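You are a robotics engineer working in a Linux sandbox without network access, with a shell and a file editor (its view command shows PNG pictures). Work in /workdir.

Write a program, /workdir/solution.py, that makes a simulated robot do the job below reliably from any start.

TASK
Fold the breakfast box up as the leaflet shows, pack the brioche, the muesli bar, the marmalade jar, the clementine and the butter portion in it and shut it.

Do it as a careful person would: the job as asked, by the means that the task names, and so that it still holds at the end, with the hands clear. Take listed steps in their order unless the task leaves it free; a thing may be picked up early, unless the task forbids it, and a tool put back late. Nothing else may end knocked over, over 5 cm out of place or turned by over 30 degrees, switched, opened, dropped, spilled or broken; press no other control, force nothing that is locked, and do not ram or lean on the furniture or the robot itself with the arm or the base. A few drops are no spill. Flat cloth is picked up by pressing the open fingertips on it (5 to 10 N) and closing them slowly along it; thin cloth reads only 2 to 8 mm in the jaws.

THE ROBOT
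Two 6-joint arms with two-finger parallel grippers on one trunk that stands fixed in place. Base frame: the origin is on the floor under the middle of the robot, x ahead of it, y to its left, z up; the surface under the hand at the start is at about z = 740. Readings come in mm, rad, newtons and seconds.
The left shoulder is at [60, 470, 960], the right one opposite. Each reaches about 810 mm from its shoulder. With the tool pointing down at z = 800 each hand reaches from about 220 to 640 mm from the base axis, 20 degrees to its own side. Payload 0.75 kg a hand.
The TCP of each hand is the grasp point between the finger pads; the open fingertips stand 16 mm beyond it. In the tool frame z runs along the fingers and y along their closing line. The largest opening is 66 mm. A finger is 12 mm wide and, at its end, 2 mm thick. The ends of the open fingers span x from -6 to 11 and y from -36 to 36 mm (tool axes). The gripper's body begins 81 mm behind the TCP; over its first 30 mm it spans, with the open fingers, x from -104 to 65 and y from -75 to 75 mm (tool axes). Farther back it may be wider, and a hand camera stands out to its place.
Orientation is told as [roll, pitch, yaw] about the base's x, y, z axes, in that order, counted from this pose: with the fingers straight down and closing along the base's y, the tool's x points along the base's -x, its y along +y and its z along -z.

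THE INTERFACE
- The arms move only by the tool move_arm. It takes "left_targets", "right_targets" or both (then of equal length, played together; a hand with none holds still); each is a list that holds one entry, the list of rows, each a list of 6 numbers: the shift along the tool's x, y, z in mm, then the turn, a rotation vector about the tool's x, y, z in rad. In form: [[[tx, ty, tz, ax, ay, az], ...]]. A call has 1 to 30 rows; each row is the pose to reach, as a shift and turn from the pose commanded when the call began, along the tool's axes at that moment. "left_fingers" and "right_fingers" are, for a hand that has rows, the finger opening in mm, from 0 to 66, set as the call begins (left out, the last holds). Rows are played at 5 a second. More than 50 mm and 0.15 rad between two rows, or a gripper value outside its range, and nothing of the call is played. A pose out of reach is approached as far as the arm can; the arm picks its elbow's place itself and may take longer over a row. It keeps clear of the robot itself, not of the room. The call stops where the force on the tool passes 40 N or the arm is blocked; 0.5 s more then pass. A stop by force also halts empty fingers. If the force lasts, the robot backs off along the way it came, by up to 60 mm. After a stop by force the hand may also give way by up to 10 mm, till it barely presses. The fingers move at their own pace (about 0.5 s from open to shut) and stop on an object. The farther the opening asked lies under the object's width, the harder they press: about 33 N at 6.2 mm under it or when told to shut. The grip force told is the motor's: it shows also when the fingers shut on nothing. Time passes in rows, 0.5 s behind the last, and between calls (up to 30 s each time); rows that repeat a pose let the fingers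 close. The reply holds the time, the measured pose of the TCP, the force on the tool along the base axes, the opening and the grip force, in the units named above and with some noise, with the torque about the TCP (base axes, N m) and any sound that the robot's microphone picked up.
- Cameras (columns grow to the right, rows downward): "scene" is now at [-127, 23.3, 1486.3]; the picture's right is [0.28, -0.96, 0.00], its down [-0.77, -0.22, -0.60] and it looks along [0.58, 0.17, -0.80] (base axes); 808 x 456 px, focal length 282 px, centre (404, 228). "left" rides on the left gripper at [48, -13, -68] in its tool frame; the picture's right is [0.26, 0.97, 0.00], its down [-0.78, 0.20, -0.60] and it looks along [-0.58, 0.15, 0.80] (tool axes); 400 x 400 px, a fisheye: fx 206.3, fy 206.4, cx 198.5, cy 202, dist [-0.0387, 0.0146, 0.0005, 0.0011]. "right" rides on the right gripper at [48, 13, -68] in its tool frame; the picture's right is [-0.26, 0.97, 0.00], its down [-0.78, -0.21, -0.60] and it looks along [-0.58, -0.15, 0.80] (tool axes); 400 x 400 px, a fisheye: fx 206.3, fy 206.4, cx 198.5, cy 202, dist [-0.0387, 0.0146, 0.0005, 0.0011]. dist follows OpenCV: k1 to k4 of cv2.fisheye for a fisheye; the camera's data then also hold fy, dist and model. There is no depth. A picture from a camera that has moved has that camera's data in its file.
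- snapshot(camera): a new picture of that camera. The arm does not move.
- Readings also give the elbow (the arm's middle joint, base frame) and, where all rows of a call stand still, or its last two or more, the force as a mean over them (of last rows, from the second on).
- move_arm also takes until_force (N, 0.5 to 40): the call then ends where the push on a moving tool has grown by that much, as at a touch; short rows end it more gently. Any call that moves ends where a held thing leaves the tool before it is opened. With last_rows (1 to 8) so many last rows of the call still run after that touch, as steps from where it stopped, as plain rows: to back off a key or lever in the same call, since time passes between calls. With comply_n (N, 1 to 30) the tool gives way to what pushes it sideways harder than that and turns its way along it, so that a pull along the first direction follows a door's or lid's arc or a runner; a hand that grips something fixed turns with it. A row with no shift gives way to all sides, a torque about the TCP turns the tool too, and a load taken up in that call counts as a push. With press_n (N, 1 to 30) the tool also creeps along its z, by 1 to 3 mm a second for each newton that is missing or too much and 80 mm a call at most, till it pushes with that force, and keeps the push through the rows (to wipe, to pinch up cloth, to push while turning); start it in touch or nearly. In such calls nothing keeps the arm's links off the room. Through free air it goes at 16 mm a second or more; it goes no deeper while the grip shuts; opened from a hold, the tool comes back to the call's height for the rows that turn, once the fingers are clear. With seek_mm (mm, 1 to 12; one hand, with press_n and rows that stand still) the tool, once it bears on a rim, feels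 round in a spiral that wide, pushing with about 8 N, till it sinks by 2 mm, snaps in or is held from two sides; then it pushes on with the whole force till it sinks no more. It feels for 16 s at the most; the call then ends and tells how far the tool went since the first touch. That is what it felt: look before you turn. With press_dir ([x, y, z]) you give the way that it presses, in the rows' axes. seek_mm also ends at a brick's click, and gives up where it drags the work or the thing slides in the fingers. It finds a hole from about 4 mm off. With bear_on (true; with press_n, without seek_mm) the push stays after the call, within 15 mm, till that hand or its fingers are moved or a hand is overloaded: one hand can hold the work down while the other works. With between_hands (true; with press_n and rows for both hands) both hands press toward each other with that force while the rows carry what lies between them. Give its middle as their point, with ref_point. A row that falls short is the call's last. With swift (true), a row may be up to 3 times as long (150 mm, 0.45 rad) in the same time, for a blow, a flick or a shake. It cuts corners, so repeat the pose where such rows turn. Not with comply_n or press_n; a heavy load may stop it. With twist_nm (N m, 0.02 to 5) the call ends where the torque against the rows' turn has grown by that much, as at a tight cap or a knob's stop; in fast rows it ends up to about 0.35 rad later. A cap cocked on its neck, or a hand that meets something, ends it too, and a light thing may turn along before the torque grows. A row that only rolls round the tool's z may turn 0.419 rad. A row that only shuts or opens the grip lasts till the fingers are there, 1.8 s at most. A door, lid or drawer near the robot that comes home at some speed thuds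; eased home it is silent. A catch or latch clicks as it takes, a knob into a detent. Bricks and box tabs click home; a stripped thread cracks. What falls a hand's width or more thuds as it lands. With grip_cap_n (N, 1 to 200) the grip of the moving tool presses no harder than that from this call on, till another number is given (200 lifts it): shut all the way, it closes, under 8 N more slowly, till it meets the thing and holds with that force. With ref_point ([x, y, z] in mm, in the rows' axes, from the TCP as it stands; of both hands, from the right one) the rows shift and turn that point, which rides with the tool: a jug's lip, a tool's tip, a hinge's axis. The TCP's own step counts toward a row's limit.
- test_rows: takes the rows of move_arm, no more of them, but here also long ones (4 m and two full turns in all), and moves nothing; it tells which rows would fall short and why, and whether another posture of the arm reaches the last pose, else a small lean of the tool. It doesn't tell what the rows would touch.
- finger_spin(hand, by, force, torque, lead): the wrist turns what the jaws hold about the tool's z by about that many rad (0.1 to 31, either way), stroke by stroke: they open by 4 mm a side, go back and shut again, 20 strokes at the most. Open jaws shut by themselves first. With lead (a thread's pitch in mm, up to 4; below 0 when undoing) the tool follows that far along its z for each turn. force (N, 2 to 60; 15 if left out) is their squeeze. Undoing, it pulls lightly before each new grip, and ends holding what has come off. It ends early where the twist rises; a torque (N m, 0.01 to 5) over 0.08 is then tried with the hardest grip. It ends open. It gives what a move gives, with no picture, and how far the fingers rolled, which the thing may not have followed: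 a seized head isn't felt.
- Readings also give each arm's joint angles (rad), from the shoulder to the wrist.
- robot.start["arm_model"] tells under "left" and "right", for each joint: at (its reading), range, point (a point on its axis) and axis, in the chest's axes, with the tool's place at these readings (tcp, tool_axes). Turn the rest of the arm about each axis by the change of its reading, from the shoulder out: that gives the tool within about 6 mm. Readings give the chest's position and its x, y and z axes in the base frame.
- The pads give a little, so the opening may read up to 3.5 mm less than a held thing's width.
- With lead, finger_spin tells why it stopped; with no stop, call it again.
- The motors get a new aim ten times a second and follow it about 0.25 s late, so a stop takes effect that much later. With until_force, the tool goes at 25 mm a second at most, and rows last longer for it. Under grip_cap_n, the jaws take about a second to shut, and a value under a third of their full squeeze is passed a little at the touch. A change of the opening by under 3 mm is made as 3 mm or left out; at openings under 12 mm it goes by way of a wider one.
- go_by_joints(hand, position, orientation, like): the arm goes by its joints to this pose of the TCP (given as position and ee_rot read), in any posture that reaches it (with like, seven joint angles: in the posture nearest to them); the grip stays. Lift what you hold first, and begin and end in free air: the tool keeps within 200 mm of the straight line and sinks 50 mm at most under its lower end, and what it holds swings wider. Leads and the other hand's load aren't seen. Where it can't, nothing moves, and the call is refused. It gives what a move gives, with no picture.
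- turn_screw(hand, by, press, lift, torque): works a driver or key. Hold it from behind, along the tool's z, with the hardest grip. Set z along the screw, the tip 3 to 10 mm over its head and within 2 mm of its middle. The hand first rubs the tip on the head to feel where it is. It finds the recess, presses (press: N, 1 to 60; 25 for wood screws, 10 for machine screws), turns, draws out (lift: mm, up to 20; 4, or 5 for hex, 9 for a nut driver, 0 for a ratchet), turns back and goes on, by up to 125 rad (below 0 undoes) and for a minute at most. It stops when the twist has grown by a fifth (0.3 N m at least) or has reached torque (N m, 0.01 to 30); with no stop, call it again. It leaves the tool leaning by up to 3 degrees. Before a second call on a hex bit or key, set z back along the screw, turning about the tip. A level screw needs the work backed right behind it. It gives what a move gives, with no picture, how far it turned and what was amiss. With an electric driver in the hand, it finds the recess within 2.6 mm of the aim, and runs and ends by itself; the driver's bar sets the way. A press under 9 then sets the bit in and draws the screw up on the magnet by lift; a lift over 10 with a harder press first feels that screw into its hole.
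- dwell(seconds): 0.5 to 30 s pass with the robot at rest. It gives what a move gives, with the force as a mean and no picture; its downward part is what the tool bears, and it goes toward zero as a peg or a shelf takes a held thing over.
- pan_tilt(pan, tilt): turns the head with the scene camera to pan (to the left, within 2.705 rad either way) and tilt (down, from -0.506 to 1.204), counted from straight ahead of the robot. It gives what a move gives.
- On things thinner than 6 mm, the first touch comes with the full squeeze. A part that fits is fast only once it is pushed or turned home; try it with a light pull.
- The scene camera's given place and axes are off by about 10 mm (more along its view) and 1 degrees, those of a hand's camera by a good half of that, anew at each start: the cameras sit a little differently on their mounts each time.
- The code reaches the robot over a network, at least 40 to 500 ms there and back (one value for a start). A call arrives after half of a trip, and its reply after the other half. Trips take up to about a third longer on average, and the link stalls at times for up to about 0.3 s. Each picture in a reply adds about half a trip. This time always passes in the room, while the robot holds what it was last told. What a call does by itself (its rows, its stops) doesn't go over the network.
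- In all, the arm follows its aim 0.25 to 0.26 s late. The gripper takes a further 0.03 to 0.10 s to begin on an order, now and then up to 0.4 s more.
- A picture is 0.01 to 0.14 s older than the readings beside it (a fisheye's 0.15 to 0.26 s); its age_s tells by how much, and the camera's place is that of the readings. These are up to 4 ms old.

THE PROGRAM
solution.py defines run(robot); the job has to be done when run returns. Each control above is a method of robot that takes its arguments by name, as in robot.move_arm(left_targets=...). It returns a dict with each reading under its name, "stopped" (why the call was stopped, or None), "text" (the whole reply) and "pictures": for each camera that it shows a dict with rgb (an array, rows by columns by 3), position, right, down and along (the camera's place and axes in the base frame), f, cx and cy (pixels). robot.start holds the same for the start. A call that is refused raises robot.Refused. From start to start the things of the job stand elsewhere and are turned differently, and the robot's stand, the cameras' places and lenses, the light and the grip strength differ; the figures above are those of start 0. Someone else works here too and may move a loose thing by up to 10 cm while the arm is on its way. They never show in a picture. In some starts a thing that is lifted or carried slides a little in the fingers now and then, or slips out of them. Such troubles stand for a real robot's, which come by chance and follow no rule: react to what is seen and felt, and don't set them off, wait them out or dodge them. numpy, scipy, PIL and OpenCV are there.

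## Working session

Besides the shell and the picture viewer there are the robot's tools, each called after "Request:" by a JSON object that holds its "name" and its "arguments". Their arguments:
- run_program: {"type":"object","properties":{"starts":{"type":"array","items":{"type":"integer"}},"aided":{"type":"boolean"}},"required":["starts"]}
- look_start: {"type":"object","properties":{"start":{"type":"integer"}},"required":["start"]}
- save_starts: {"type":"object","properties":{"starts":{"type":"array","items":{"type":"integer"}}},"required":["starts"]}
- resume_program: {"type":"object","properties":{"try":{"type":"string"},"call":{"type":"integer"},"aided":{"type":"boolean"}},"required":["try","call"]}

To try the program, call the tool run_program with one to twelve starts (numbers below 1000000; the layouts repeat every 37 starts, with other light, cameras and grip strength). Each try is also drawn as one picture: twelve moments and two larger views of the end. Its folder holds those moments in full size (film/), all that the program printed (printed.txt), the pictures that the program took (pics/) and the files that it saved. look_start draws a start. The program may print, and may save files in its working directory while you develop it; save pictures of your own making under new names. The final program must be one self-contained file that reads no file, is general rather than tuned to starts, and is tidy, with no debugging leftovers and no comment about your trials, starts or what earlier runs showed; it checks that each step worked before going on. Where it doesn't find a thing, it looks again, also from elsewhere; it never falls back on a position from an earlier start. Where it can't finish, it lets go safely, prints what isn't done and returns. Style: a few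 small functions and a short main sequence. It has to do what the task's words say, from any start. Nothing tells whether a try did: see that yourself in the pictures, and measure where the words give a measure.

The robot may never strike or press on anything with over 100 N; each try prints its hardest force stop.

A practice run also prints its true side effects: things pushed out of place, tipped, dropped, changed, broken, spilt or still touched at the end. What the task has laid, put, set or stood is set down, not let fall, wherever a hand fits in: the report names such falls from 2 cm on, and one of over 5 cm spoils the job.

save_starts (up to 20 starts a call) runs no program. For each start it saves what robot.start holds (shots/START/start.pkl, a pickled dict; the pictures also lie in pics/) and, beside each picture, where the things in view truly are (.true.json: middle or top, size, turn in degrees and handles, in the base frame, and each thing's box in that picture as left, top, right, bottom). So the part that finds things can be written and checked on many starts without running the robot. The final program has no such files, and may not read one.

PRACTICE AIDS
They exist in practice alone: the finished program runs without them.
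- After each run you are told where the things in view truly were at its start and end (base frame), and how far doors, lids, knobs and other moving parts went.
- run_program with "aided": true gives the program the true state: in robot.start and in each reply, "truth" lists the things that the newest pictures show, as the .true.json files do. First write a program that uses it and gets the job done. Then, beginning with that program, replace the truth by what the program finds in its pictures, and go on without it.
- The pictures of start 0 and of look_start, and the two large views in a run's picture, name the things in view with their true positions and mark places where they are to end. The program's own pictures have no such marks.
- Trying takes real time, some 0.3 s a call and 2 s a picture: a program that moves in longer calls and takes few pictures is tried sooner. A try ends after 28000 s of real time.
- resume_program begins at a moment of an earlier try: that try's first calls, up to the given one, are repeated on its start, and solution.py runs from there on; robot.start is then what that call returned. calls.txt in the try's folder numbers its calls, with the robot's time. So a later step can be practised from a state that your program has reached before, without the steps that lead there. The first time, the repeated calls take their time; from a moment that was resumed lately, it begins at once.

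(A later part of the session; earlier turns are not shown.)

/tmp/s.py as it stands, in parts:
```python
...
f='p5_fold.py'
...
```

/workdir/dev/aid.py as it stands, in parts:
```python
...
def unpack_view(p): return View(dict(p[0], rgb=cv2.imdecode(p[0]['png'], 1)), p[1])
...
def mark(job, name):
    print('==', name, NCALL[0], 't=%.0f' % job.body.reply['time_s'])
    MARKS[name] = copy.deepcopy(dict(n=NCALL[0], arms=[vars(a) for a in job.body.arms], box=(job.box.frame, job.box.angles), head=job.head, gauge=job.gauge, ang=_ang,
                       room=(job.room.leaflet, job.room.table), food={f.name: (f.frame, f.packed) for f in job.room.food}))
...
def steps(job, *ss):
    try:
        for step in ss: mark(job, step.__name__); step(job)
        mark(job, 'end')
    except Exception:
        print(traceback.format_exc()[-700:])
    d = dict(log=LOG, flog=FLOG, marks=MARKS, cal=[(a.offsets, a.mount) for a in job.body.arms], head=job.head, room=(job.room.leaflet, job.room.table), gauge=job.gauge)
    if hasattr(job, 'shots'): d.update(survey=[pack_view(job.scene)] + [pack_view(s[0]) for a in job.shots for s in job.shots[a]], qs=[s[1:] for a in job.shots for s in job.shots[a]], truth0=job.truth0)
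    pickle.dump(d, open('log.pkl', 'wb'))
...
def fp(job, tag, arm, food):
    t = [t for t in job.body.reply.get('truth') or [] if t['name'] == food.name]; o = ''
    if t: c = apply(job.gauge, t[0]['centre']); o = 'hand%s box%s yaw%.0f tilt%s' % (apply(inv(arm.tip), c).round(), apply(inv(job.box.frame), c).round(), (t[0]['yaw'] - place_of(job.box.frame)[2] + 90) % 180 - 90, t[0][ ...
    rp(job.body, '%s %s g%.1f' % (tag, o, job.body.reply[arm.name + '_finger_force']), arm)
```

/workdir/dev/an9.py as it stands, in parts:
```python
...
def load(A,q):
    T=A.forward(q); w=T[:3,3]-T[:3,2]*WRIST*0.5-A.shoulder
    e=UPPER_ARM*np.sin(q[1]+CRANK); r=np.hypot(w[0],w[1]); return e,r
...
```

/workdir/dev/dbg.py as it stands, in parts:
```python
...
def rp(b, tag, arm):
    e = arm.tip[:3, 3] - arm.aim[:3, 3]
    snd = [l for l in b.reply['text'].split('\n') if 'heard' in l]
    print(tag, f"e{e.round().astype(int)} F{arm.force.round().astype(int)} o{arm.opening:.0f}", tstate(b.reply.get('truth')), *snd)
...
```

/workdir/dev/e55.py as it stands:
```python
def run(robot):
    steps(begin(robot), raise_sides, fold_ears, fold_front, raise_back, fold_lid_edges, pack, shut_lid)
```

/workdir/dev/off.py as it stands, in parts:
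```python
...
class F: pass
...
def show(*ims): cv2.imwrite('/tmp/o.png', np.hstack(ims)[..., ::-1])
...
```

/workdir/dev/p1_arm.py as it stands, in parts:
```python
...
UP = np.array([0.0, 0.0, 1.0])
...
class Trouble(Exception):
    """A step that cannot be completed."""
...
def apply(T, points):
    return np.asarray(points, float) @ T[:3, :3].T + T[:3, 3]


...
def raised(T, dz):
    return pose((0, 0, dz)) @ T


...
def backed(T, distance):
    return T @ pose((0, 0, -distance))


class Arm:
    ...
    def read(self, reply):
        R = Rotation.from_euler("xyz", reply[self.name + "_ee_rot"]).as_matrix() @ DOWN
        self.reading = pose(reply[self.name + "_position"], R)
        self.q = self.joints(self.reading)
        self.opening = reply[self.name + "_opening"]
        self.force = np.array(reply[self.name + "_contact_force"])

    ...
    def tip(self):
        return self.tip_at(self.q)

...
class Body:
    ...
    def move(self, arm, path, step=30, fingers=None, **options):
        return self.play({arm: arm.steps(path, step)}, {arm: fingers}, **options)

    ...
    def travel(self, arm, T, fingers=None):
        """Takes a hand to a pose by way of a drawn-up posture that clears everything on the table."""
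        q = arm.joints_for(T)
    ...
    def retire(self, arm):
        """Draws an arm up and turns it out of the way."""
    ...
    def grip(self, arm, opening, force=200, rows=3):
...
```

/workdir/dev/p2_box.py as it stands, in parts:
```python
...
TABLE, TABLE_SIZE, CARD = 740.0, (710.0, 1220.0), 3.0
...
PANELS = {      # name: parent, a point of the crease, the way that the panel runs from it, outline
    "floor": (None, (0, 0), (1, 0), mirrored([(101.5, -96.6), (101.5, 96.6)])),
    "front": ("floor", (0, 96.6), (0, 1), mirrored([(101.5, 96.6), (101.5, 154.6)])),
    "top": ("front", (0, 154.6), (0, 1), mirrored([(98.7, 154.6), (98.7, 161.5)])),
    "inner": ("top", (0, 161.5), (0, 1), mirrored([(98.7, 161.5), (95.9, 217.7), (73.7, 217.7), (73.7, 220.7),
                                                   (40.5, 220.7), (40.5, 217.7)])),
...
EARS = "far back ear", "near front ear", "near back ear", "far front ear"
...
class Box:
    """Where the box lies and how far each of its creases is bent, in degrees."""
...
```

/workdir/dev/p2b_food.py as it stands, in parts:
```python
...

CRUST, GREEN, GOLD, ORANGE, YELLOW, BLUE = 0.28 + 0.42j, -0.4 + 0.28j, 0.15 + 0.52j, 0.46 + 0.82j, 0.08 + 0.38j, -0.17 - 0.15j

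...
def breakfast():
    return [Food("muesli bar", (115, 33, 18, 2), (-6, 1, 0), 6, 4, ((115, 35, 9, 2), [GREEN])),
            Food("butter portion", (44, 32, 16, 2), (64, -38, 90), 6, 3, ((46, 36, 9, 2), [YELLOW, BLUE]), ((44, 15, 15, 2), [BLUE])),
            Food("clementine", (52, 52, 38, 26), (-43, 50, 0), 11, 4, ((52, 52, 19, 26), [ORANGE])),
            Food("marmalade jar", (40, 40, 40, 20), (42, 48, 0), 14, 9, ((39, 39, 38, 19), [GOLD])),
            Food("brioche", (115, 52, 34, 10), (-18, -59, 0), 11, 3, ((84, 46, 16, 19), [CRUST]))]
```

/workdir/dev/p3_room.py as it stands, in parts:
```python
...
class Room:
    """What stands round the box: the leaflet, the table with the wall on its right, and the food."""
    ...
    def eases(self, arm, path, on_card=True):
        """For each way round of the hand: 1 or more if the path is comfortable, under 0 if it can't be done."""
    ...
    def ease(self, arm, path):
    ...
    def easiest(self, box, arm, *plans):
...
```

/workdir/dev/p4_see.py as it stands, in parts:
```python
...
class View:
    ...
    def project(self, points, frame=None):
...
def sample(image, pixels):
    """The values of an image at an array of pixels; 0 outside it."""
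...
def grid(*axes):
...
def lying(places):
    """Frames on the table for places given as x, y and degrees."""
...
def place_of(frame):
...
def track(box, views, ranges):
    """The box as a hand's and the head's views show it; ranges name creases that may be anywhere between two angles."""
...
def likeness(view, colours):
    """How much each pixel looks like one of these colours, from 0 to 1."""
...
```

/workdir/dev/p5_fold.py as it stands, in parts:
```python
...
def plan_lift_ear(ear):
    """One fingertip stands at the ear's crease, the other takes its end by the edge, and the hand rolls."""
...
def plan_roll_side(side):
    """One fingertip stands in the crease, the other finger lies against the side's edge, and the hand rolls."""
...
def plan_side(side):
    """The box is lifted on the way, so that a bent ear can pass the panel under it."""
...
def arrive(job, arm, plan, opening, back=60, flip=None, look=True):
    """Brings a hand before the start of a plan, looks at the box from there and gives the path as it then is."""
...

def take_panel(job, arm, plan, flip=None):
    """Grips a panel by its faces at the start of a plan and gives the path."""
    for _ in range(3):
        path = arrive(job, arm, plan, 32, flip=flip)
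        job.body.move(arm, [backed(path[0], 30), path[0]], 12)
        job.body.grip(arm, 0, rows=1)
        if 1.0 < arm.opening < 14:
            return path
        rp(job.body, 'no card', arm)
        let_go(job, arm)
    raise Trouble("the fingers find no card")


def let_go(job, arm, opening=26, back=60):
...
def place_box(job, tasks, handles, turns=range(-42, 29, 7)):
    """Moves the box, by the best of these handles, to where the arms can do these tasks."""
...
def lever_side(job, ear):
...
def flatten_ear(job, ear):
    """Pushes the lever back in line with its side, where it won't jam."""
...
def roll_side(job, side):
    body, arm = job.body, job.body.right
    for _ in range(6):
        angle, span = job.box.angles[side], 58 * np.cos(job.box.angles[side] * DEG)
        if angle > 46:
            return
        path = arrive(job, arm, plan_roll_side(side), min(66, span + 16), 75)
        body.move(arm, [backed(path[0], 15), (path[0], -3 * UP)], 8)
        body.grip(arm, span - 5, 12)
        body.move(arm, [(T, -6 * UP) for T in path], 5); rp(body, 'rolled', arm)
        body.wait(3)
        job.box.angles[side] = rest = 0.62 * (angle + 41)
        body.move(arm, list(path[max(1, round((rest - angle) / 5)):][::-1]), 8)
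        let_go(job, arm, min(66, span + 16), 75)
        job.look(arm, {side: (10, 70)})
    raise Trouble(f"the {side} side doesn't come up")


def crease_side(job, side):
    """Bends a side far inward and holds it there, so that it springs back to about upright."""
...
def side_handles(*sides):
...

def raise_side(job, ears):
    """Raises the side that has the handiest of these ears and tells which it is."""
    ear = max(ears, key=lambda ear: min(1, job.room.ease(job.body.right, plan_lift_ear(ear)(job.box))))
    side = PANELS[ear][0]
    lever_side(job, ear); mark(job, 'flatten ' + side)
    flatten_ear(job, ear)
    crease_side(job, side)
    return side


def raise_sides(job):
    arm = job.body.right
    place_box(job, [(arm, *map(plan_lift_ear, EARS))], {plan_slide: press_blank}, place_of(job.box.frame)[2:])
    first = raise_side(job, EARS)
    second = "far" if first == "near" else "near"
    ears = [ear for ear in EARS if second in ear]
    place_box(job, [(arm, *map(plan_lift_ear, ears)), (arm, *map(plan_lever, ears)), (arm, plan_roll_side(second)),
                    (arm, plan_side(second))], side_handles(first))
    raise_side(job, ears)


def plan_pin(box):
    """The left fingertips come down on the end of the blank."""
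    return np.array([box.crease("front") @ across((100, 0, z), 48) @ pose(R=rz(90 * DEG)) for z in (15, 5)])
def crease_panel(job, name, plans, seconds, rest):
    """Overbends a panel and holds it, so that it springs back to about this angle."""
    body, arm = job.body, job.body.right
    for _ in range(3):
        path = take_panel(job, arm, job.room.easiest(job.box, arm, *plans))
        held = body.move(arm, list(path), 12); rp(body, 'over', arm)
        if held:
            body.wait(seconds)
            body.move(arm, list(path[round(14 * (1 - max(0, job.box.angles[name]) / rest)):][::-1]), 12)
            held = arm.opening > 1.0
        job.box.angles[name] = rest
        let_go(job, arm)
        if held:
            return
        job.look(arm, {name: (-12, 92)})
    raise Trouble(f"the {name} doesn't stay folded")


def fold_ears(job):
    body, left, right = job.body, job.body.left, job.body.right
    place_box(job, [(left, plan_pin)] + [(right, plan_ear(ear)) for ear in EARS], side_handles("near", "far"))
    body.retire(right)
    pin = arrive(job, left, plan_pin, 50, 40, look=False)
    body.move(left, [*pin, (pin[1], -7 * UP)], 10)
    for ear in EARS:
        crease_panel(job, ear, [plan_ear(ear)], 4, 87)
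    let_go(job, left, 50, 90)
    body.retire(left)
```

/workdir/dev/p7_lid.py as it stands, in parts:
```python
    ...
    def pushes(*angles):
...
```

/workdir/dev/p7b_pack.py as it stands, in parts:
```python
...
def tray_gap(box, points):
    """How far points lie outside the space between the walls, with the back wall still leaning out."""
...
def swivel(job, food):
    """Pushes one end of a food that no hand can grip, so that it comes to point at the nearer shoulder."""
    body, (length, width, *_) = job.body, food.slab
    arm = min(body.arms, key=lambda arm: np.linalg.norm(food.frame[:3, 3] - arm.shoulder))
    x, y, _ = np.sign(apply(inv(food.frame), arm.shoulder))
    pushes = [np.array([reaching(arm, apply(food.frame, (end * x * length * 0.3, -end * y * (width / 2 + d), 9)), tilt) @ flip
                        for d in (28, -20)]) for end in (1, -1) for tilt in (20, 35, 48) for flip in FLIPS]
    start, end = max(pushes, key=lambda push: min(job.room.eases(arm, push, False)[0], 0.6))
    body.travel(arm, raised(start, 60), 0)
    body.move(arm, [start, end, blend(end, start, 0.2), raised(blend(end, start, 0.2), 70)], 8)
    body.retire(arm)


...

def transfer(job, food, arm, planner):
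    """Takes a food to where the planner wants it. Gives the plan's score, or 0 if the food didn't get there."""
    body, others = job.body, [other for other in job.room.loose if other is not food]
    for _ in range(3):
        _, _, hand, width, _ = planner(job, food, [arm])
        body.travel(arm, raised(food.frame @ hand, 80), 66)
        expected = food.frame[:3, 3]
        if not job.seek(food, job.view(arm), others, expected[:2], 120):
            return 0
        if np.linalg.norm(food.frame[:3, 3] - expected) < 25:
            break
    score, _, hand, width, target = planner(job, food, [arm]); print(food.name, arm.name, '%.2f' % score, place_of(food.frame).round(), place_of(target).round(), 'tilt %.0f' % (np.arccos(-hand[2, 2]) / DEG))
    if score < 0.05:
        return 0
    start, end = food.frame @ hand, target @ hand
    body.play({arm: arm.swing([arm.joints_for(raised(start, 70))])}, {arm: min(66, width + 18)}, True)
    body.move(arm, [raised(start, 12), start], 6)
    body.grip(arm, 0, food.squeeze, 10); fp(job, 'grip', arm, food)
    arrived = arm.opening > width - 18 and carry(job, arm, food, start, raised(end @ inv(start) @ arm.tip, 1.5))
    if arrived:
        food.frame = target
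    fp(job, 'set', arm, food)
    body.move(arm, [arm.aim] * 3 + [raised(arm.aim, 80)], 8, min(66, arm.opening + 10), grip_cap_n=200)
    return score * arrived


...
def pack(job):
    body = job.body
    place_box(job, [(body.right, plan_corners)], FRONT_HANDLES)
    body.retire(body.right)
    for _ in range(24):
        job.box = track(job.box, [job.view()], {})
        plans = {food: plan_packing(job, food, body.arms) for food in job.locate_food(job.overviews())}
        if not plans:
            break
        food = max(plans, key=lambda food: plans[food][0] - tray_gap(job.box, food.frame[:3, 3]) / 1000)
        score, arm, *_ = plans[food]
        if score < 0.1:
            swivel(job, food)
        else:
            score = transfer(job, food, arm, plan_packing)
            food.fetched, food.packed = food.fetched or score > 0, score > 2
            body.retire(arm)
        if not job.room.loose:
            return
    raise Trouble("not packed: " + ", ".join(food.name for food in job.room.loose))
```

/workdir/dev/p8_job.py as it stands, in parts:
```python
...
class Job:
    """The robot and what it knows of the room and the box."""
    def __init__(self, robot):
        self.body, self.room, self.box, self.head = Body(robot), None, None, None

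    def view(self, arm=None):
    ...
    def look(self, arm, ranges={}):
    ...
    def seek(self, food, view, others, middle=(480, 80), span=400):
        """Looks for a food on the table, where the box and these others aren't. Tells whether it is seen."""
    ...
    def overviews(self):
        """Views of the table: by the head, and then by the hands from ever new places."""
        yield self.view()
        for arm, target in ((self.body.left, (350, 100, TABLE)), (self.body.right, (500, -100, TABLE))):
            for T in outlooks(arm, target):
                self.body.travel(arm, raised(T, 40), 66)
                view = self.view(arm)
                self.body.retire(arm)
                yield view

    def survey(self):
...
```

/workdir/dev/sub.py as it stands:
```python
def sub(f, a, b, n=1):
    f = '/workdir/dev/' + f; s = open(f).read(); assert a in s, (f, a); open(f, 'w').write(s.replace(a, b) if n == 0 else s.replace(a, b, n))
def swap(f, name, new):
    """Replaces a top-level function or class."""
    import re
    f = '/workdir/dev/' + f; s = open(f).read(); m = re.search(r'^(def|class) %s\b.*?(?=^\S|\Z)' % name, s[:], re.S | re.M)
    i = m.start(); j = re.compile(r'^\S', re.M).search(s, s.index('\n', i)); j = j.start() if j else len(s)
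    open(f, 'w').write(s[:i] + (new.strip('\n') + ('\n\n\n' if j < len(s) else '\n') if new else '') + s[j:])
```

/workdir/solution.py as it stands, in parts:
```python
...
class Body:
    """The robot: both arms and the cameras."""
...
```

```bash
cd /workdir; grep -A4 "food 241" runs/111_start15/log.txt | cut -c1-140; grep -h "food.* S " runs/111_*/log.txt | awk '{print $3, $5}' | sort | uniq -c | sort -k2 | tr '\n' ';' | tr -s ' '; cat > /tmp/a.py <<'EOF'
ims = []
for r, n in (('111_start15', 241), ('111_start2', 541), ('111_start2', 462)):
    d = pickle.load(open(f'runs/{r}/log.pkl', 'rb')); e = [e for e in d['flog'] if e['n'] == n][0]; v = unpack_view(e['view']); f = [x for x in breakfast() if x.name == e['name']][0]
    ims.append(np.vstack([np.asarray(v.lens['rgb']), np.repeat(likeness(v, f.patches[0][1])[..., None] * 255, 3, 2).astype(np.uint8)]))
show(*ims)
EOF
python dev/off.py /tmp/a.py
```

```text
  food 241 brio H 0.41 [-2.1 -1.5  2.1]
brioche left 1.20 [380.  70.  44.] [340. 300. 180.] tilt 0
grip hand[ -4.  -1. -10.] box[-25. 368.  17.] yaw43 tilt0 g2.4 e[-2 -2 -4] F[ 0 -1  3] o52 box[408, -291, 742] 1 t0 
set hand[  0.  -0. -10.] box[-66. 597.  17.] yaw-1 tilt0 g2.0 e[-2  0 -1] F[ 1 -2  2] o52 box[408, -291, 742] 1 t0 
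  look 258 box[408, -291, 742] 1 t0  ERR [ 0.2 -0.1 -0.4] {'far front ear': (-5, -9)}
 1 brio 0.62; 10 brio 0.63; 11 brio 0.64; 4 brio 0.65; 2 brio 0.66; 4 brio 0.67; 2 brio 0.68; 1 brio 0.73; 2 clem 0.24;
```

View /tmp/o.png

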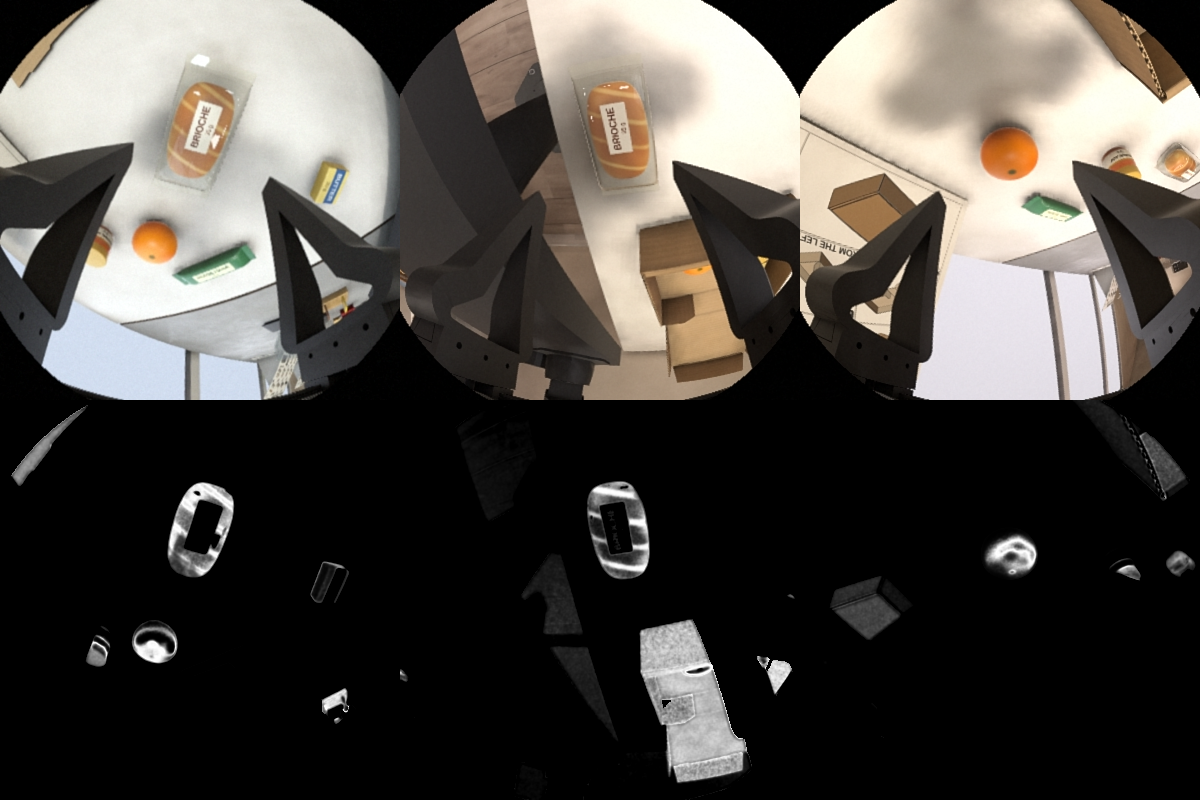

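```bash
cd /workdir; cat > /tmp/a.py <<'EOF'
import glob
C = {}
for f in sorted(glob.glob('runs/111_*/log.pkl')):
    d = pickle.load(open(f, 'rb')); seen = set()
    for e in d['flog']:
        for name, pts in (('brioche', np.array([(x, y, 24) for x in (-32, -28, 28, 32) for y in (-10, 0, 10)] + [(x, y, 20) for x in range(-24, 25, 4) for y in (-18, 18)])), ('clementine', grid(range(-15, 16, 5), range(-15, 16, 5), [19]))):
            dist = 'dist' not in e['view'][0]; t = [t for t in e['truth'] if t['name'] == name]
            if not t or (name, dist) in seen or (not dist and (e['name'] != name or e['n'] < 45)): continue
            seen.add((name, dist)); view = unpack_view(e['view'])
            table = sample(view.tone, view.project(grid(range(220, 700, 12), range(-200, 400, 12), [TABLE]))); w = np.median(table[table[:, 2] >= np.sort(table[:, 2])[-50] - 0.2], 0)
            r, g, b = (sample(view.tone, view.project(apply(d['gauge'] @ lying((*t[0]['centre'][:2], t[0]['yaw'])), pts))) - w).T
            z = (r - g) + 1j * (g - b); C.setdefault((name, dist), []).append('%d-%d/%d-%d' % (*np.percentile(abs(z) * 100, (20, 80)), *np.percentile(np.angle(z, deg=True), (20, 80))))
for k, v in C.items(): print(k, *v)
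print([(round(abs(z) * 100), round(np.angle(z, deg=True))) for z in (CRUST, ORANGE, GOLD)])
EOF
python dev/off.py /tmp/a.py
```

```text
('brioche', True) 21-37/44-54 13-40/42-53 26-43/49-56 27-38/46-55 23-41/47-55 32-43/50-54 11-55/45-59 4-48/50-65 13-47/49-59 11-46/48-56
('clementine', True) 78-102/57-62 80-115/59-63 74-113/57-63 80-107/63-67 66-107/59-63 64-105/62-64 60-103/61-64 65-101/60-65 65-109/63-67 85-113/59-64
('clementine', False) 79-114/61-66 84-114/57-63 88-118/57-62 72-117/56-64 81-127/60-68 85-118/59-65 92-121/54-61 88-128/58-66 94-128/60-66
('brioche', False) 32-45/47-54 30-48/45-56 29-44/43-54 33-44/43-55 29-53/49-58 36-51/47-56 23-44/41-51 30-51/46-52
[(50, 56), (94, 61), (54, 74)]
```

```bash
cd /workdir; cat > /tmp/ed.py <<'EOF'
exec(open('/workdir/dev/sub.py').read())
sub('p2b_food.py', "CRUST, GREEN, GOLD, ORANGE, YELLOW, BLUE = 0.28 + 0.42j, -0.4 + 0.28j, 0.15 + 0.52j, 0.46 + 0.82j, 0.08 + 0.38j, -0.17 - 0.15j",
"CRUST, GREEN, GOLD, YELLOW, BLUE = 0.28 + 0.33j, -0.4 + 0.28j, 0.15 + 0.52j, 0.08 + 0.38j, -0.17 - 0.15j\nPEEL = [0.55 + 0.85j, 0.45 + 0.88j]")
sub('p2b_food.py', "[ORANGE]", "PEEL")
EOF
python /tmp/ed.py; ./mk dev/e55.py; cat > dev/t_food.py <<'EOF'
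import glob, os
O = []
for f in sorted(glob.glob(os.environ['G'] + '/log.pkl')):
    d = pickle.load(open(f, 'rb')); rb = F(); rb.start = s; job = Job(rb); job.room = Room(*d['room'])
    if 'survey' not in d: continue
    v = unpack_view(d['survey'][0]); job.box = Box(*d['marks']['raise_sides']['box']); T = {t['name']: t for t in d['truth0']}; o = []
    for food in breakfast():
        out = []; globals()['dbg_food'] = lambda job, food, view, frame, c: out.append((frame, c))
        job.seek(food, v, []); true = copy.copy(food); true.frame = d['gauge'] @ lying((*T[food.name]['centre'][:2], T[food.name]['yaw'])); true.slab = tuple(np.array(food.slab) + 40)
        job.seek(food, v, [true]); o.append((np.linalg.norm((out[0][0] - true.frame)[:2, 3]), out[0][1] * 100, out[1][1] * 100))
    O.append(o)
O = np.array(O)
for i, food in enumerate(breakfast()): print(food.name, len(O), 'err', np.sort(O[:, i, 0])[-3:], 'true', np.sort(O[:, i, 1])[[0, 1, len(O) // 2]], 'false', np.sort(O[:, i, 2])[[len(O) // 2, -2, -1]])
EOF
(G='runs/111_*' python dev/off.py dev/t_food2.py > /tmp/1.txt &  G='runs/1[01][149]_*' python dev/off.py dev/t_food.py; wait; cat /tmp/1.txt)
```

```text
muesli bar 24 err [  2.2   2.3 863.3] true [41.9 42.  50.5] false [16.9 18.9 57.3]
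butter portion 24 err [  2.7   3.2 766.1] true [49.6 56.8 67.4] false [ 3.   4.3 75.1]
clementine 24 err [  1.6   2.2 989.7] true [74.8 75.6 83.6] false [25.8 28.2 87.2]
marmalade jar 24 err [  2.8   4.7 772.2] true [56.1 80.9 87.9] false [27.8 44.7 86.2]
brioche 24 err [  2.6   4.7 996.3] true [55.9 58.1 63.8] false [24.9 38.6 59.5]
111_start12 577 muesli bar 0.51 7.2 [283.  61. 749.]
111_start15 551 muesli bar 0.48 7.2 [285.  65. 749.]
butter portion 16 [69. 70. 73.] [2.8 4.3 5.4]
marmalade jar 16 [68. 77. 94.] [1.5 2.9 4.1]
clementine 11 [64. 73. 79.] [2.  3.1 6.9]
brioche 16 [55. 56. 58.] [2.4 3.9 5.5]
muesli bar 18 [46. 48. 51.] [3.7 6.6 7.2]
```

```bash
cd /workdir; cat > /tmp/ed.py <<'EOF'
exec(open('/workdir/dev/sub.py').read())
swap('p5_fold.py', 'take_panel', '''
def take_panel(job, arm, plan, flip=None, ranges={}):
    """Grips a panel by its faces at the start of a plan and gives the path."""
    for _ in range(3):
        path = arrive(job, arm, plan, 32, flip=flip)
        if job.body.move(arm, [backed(path[0], 30), path[0]], 12):
            job.body.grip(arm, 0, rows=1)
        if 1.0 < arm.opening < 14:
            return path
        rp(job.body, 'no card', arm)
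        let_go(job, arm, 32)
        job.look(arm, ranges)
    raise Trouble("the fingers find no card")
''')
sub('p5_fold.py', "path = take_panel(job, arm, job.room.easiest(job.box, arm, *plans))", "path = take_panel(job, arm, job.room.easiest(job.box, arm, *plans), ranges={name: (-12, 92)})")
swap('p5_fold.py', 'raise_side', '''
def raise_side(job, ears):
    """Raises the side that has the handiest of these ears."""
    angles = job.box.angles
    ear = max(ears, key=lambda ear: min(1, job.room.ease(job.body.right, plan_lift_ear(ear)(job.box))) + 9 * (angles[ear] > 16))
    side = PANELS[ear][0]
    if angles[side] <= 14:
        lever_side(job, ear); mark(job, 'flatten ' + side)
        flatten_ear(job, ear)
    crease_side(job, side)
''')
swap('p5_fold.py', 'raise_sides', '''
def raise_sides(job):
    arm = job.body.right
    if max(job.box.angles.values()) <= 14:
        place_box(job, [(arm, *map(plan_lift_ear, EARS))], {plan_slide: press_blank}, place_of(job.box.frame)[2:])
    if max(job.box.angles.values()) <= 75:
        raise_side(job, [ear for ear in EARS if job.box.angles[PANELS[ear][0]] > 14] or EARS)
    second, first = sorted(("far", "near"), key=job.box.angles.get)
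    ears = [ear for ear in EARS if second in ear]
    place_box(job, [(arm, *map(plan_lift_ear, ears)), (arm, *map(plan_lever, ears)), (arm, plan_roll_side(second)),
                    (arm, plan_side(second))], side_handles(first))
    raise_side(job, ears)
''')
sub('p5_fold.py', """    body, arm = job.body, job.body.right
    for _ in range(3):
        path = take_panel(job, arm, job.room.easiest""", """    body, arm = job.body, job.body.right
    if job.box.angles[name] == rest:
        return
    for _ in range(3):
        path = take_panel(job, arm, job.room.easiest""")
sub('p5_fold.py', "(pin[1], -7 * UP)", "(pin[1], -9 * UP)")
sub('p7b_pack.py', """    start, end = max(pushes, key=lambda push: min(job.room.eases(arm, push, False)[0], 0.6))
""", """    eases = np.minimum(job.room.eases(arm, np.array(pushes), False)[0], 0.6)
    if eases.max() < 0:
        return
    start, end = pushes[eases.argmax()]
""")
sub('p7b_pack.py', """    for _ in range(3):
        _, _, hand, width, _ = planner(job, food, [arm])
        body.travel(arm, raised(food.frame @ hand, 80), 66)
        expected = food.frame[:3, 3]
        if not job.seek(food, job.view(arm), others, expected[:2], 120):
            return 0
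        if np.linalg.norm(food.frame[:3, 3] - expected) < 25:
            break
    score,""", """    if not close_in(job, food, arm, planner):
        return 0
    score,""")
sub('p7b_pack.py', "    body, others = job.body, [other for other in job.room.loose if other is not food]\n", "    body = job.body\n")
sub('p7b_pack.py', "def transfer(", '''def close_in(job, food, arm, planner):
    """Brings a hand over a food till its camera sees it there. Tells whether it does."""
    height, others = 80, [other for other in job.room.food if other is not food]
    for _ in range(4):
        expected = food.frame[:3, 3]
        job.body.travel(arm, raised(food.frame @ planner(job, food, [arm])[2], height), 66)
        if not job.seek(food, job.view(arm), others, expected[:2], 120):
            height += 35
        elif np.linalg.norm(food.frame[:3, 3] - expected) < 25:
            return True
    return False


def transfer(''')
sub('p7b_pack.py', """        food.frame = target
    fp(""", """        food.frame = target
    food.fell_in = not arrived and tray_gap(job.box, arm.tip[:3, 3]) < 40
    fp(""")
sub('p7b_pack.py', "plans[food][0] - tray_gap(job.box, food.frame[:3, 3]) / 1000)", "plans[food][0] - food.misses - tray_gap(job.box, food.frame[:3, 3]) / 1000)")
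sub('p7b_pack.py', """            body.retire(arm)
        if not job.room.loose:""", """            body.retire(arm)
        food.misses += score < 0.1 and not food.fell_in
        if not job.room.loose:""")
open('/workdir/dev/p9_run.py', 'w').write('''

def stand_clear(job):
    """Lets go with both hands and takes them away."""
    for arm in job.body.arms[::-1]:
        if arm.tip[2, 3] < TABLE + 200:
            let_go(job, arm, min(66, arm.opening + 22))
        job.body.retire(arm)


def attempt(job, step, tries=3):
    """Does a step, beginning anew where it has got to if there is trouble. Tells whether it is done."""
    for _ in range(tries):
        try:
            step(job)
            return True
        except (Trouble, job.body.robot.Refused) as trouble:
            print("Trouble:", trouble)
        stand_clear(job)
        if job.box:
            job.box = track(job.box, [job.view()], {})
    return False


STEPS = (("find the box and the food", Job.survey), ("fold the sides up", raise_sides), ("fold the ears in", fold_ears),
         ("fold and latch the front wall", fold_front), ("fold the back wall up", raise_back),
         ("fold the lid's wings and flap", fold_lid_edges), ("pack the food", pack), ("shut the lid", shut_lid))


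def run(robot):
    job = Job(robot)
    for done, (_, step) in enumerate(STEPS):
        if not attempt(job, step):
            print("Not done:", "; ".join(what for what, _ in STEPS[done:]))
            return
    print("The box is folded, packed and shut.")
''')
sub('aid.py', "for step in ss: mark(job, step.__name__); step(job)", "for step in ss: mark(job, step.__name__); assert attempt(job, step)")
EOF
python /tmp/ed.py; sed -i 's#dev/p8_job.py#dev/p8_job.py dev/p9_run.py#' mk; ./mk dev/e55.py; N='[9,10]' python dev/off.py dev/t_clear.py
```

```text
9 | | maL1.2(540,200) brL0.8(420,220) | clL1.2(300,260) | buL1.2(280,80) | | | 8 27s
10 muL1.2(280,280) buL1.1(520,240) | | maL0.9(420,260) | | | | | 9 34s
```

```bash
cd /workdir; cat > /tmp/ed.py <<'EOF'
exec(open('/workdir/dev/sub.py').read())
swap('p5_fold.py', 'raise_side', '''
def raise_side(job, ears):
    """Raises the side that has the handiest of these ears, or the one that is already begun."""
    def merit(ear):
        begun = max(job.box.angles[ear], job.box.angles[PANELS[ear][0]]) > 14
        return begun, min(1, job.room.ease(job.body.right, plan_lift_ear(ear)(job.box)))
    ear = max(ears, key=merit)
    side = PANELS[ear][0]
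    if job.box.angles[side] <= 14:
        lever_side(job, ear); mark(job, 'flatten ' + side)
        flatten_ear(job, ear)
    crease_side(job, side)
    job.creased.append(side)
''')
swap('p5_fold.py', 'raise_sides', '''
def raise_sides(job):
    arm = job.body.right
    if max(job.box.angles.values()) <= 14:
        place_box(job, [(arm, *map(plan_lift_ear, EARS))], {plan_slide: press_blank}, place_of(job.box.frame)[2:])
    if not job.creased:
        raise_side(job, EARS)
    second = "far" if "near" in job.creased else "near"
    ears = [ear for ear in EARS if second in ear]
    place_box(job, [(arm, *map(plan_lift_ear, ears)), (arm, *map(plan_lever, ears)), (arm, plan_roll_side(second)),
                    (arm, plan_side(second))], side_handles(*job.creased))
    raise_side(job, ears)
''')
sub('p5_fold.py', "    if job.box.angles[name] == rest:\n", "    if name in job.creased:\n")
sub('p5_fold.py', """        if held:
            return
        job.look(arm, {name""", """        if held:
            return job.creased.append(name)
        job.look(arm, {name""")
sub('p8_job.py', "self.body, self.room, self.box, self.head = Body(robot), None, None, None", "self.body, self.room, self.box, self.head, self.creased = Body(robot), None, None, None, []")
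sub('p7b_pack.py', "arm.tip[:3, 3]) < 40", "arm.tip[:3, 3]) < 15")
EOF
python /tmp/ed.py; ./mk dev/e55.py; python -m pyflakes solution.py 2>/dev/null | head
```

```text
(no output)
```

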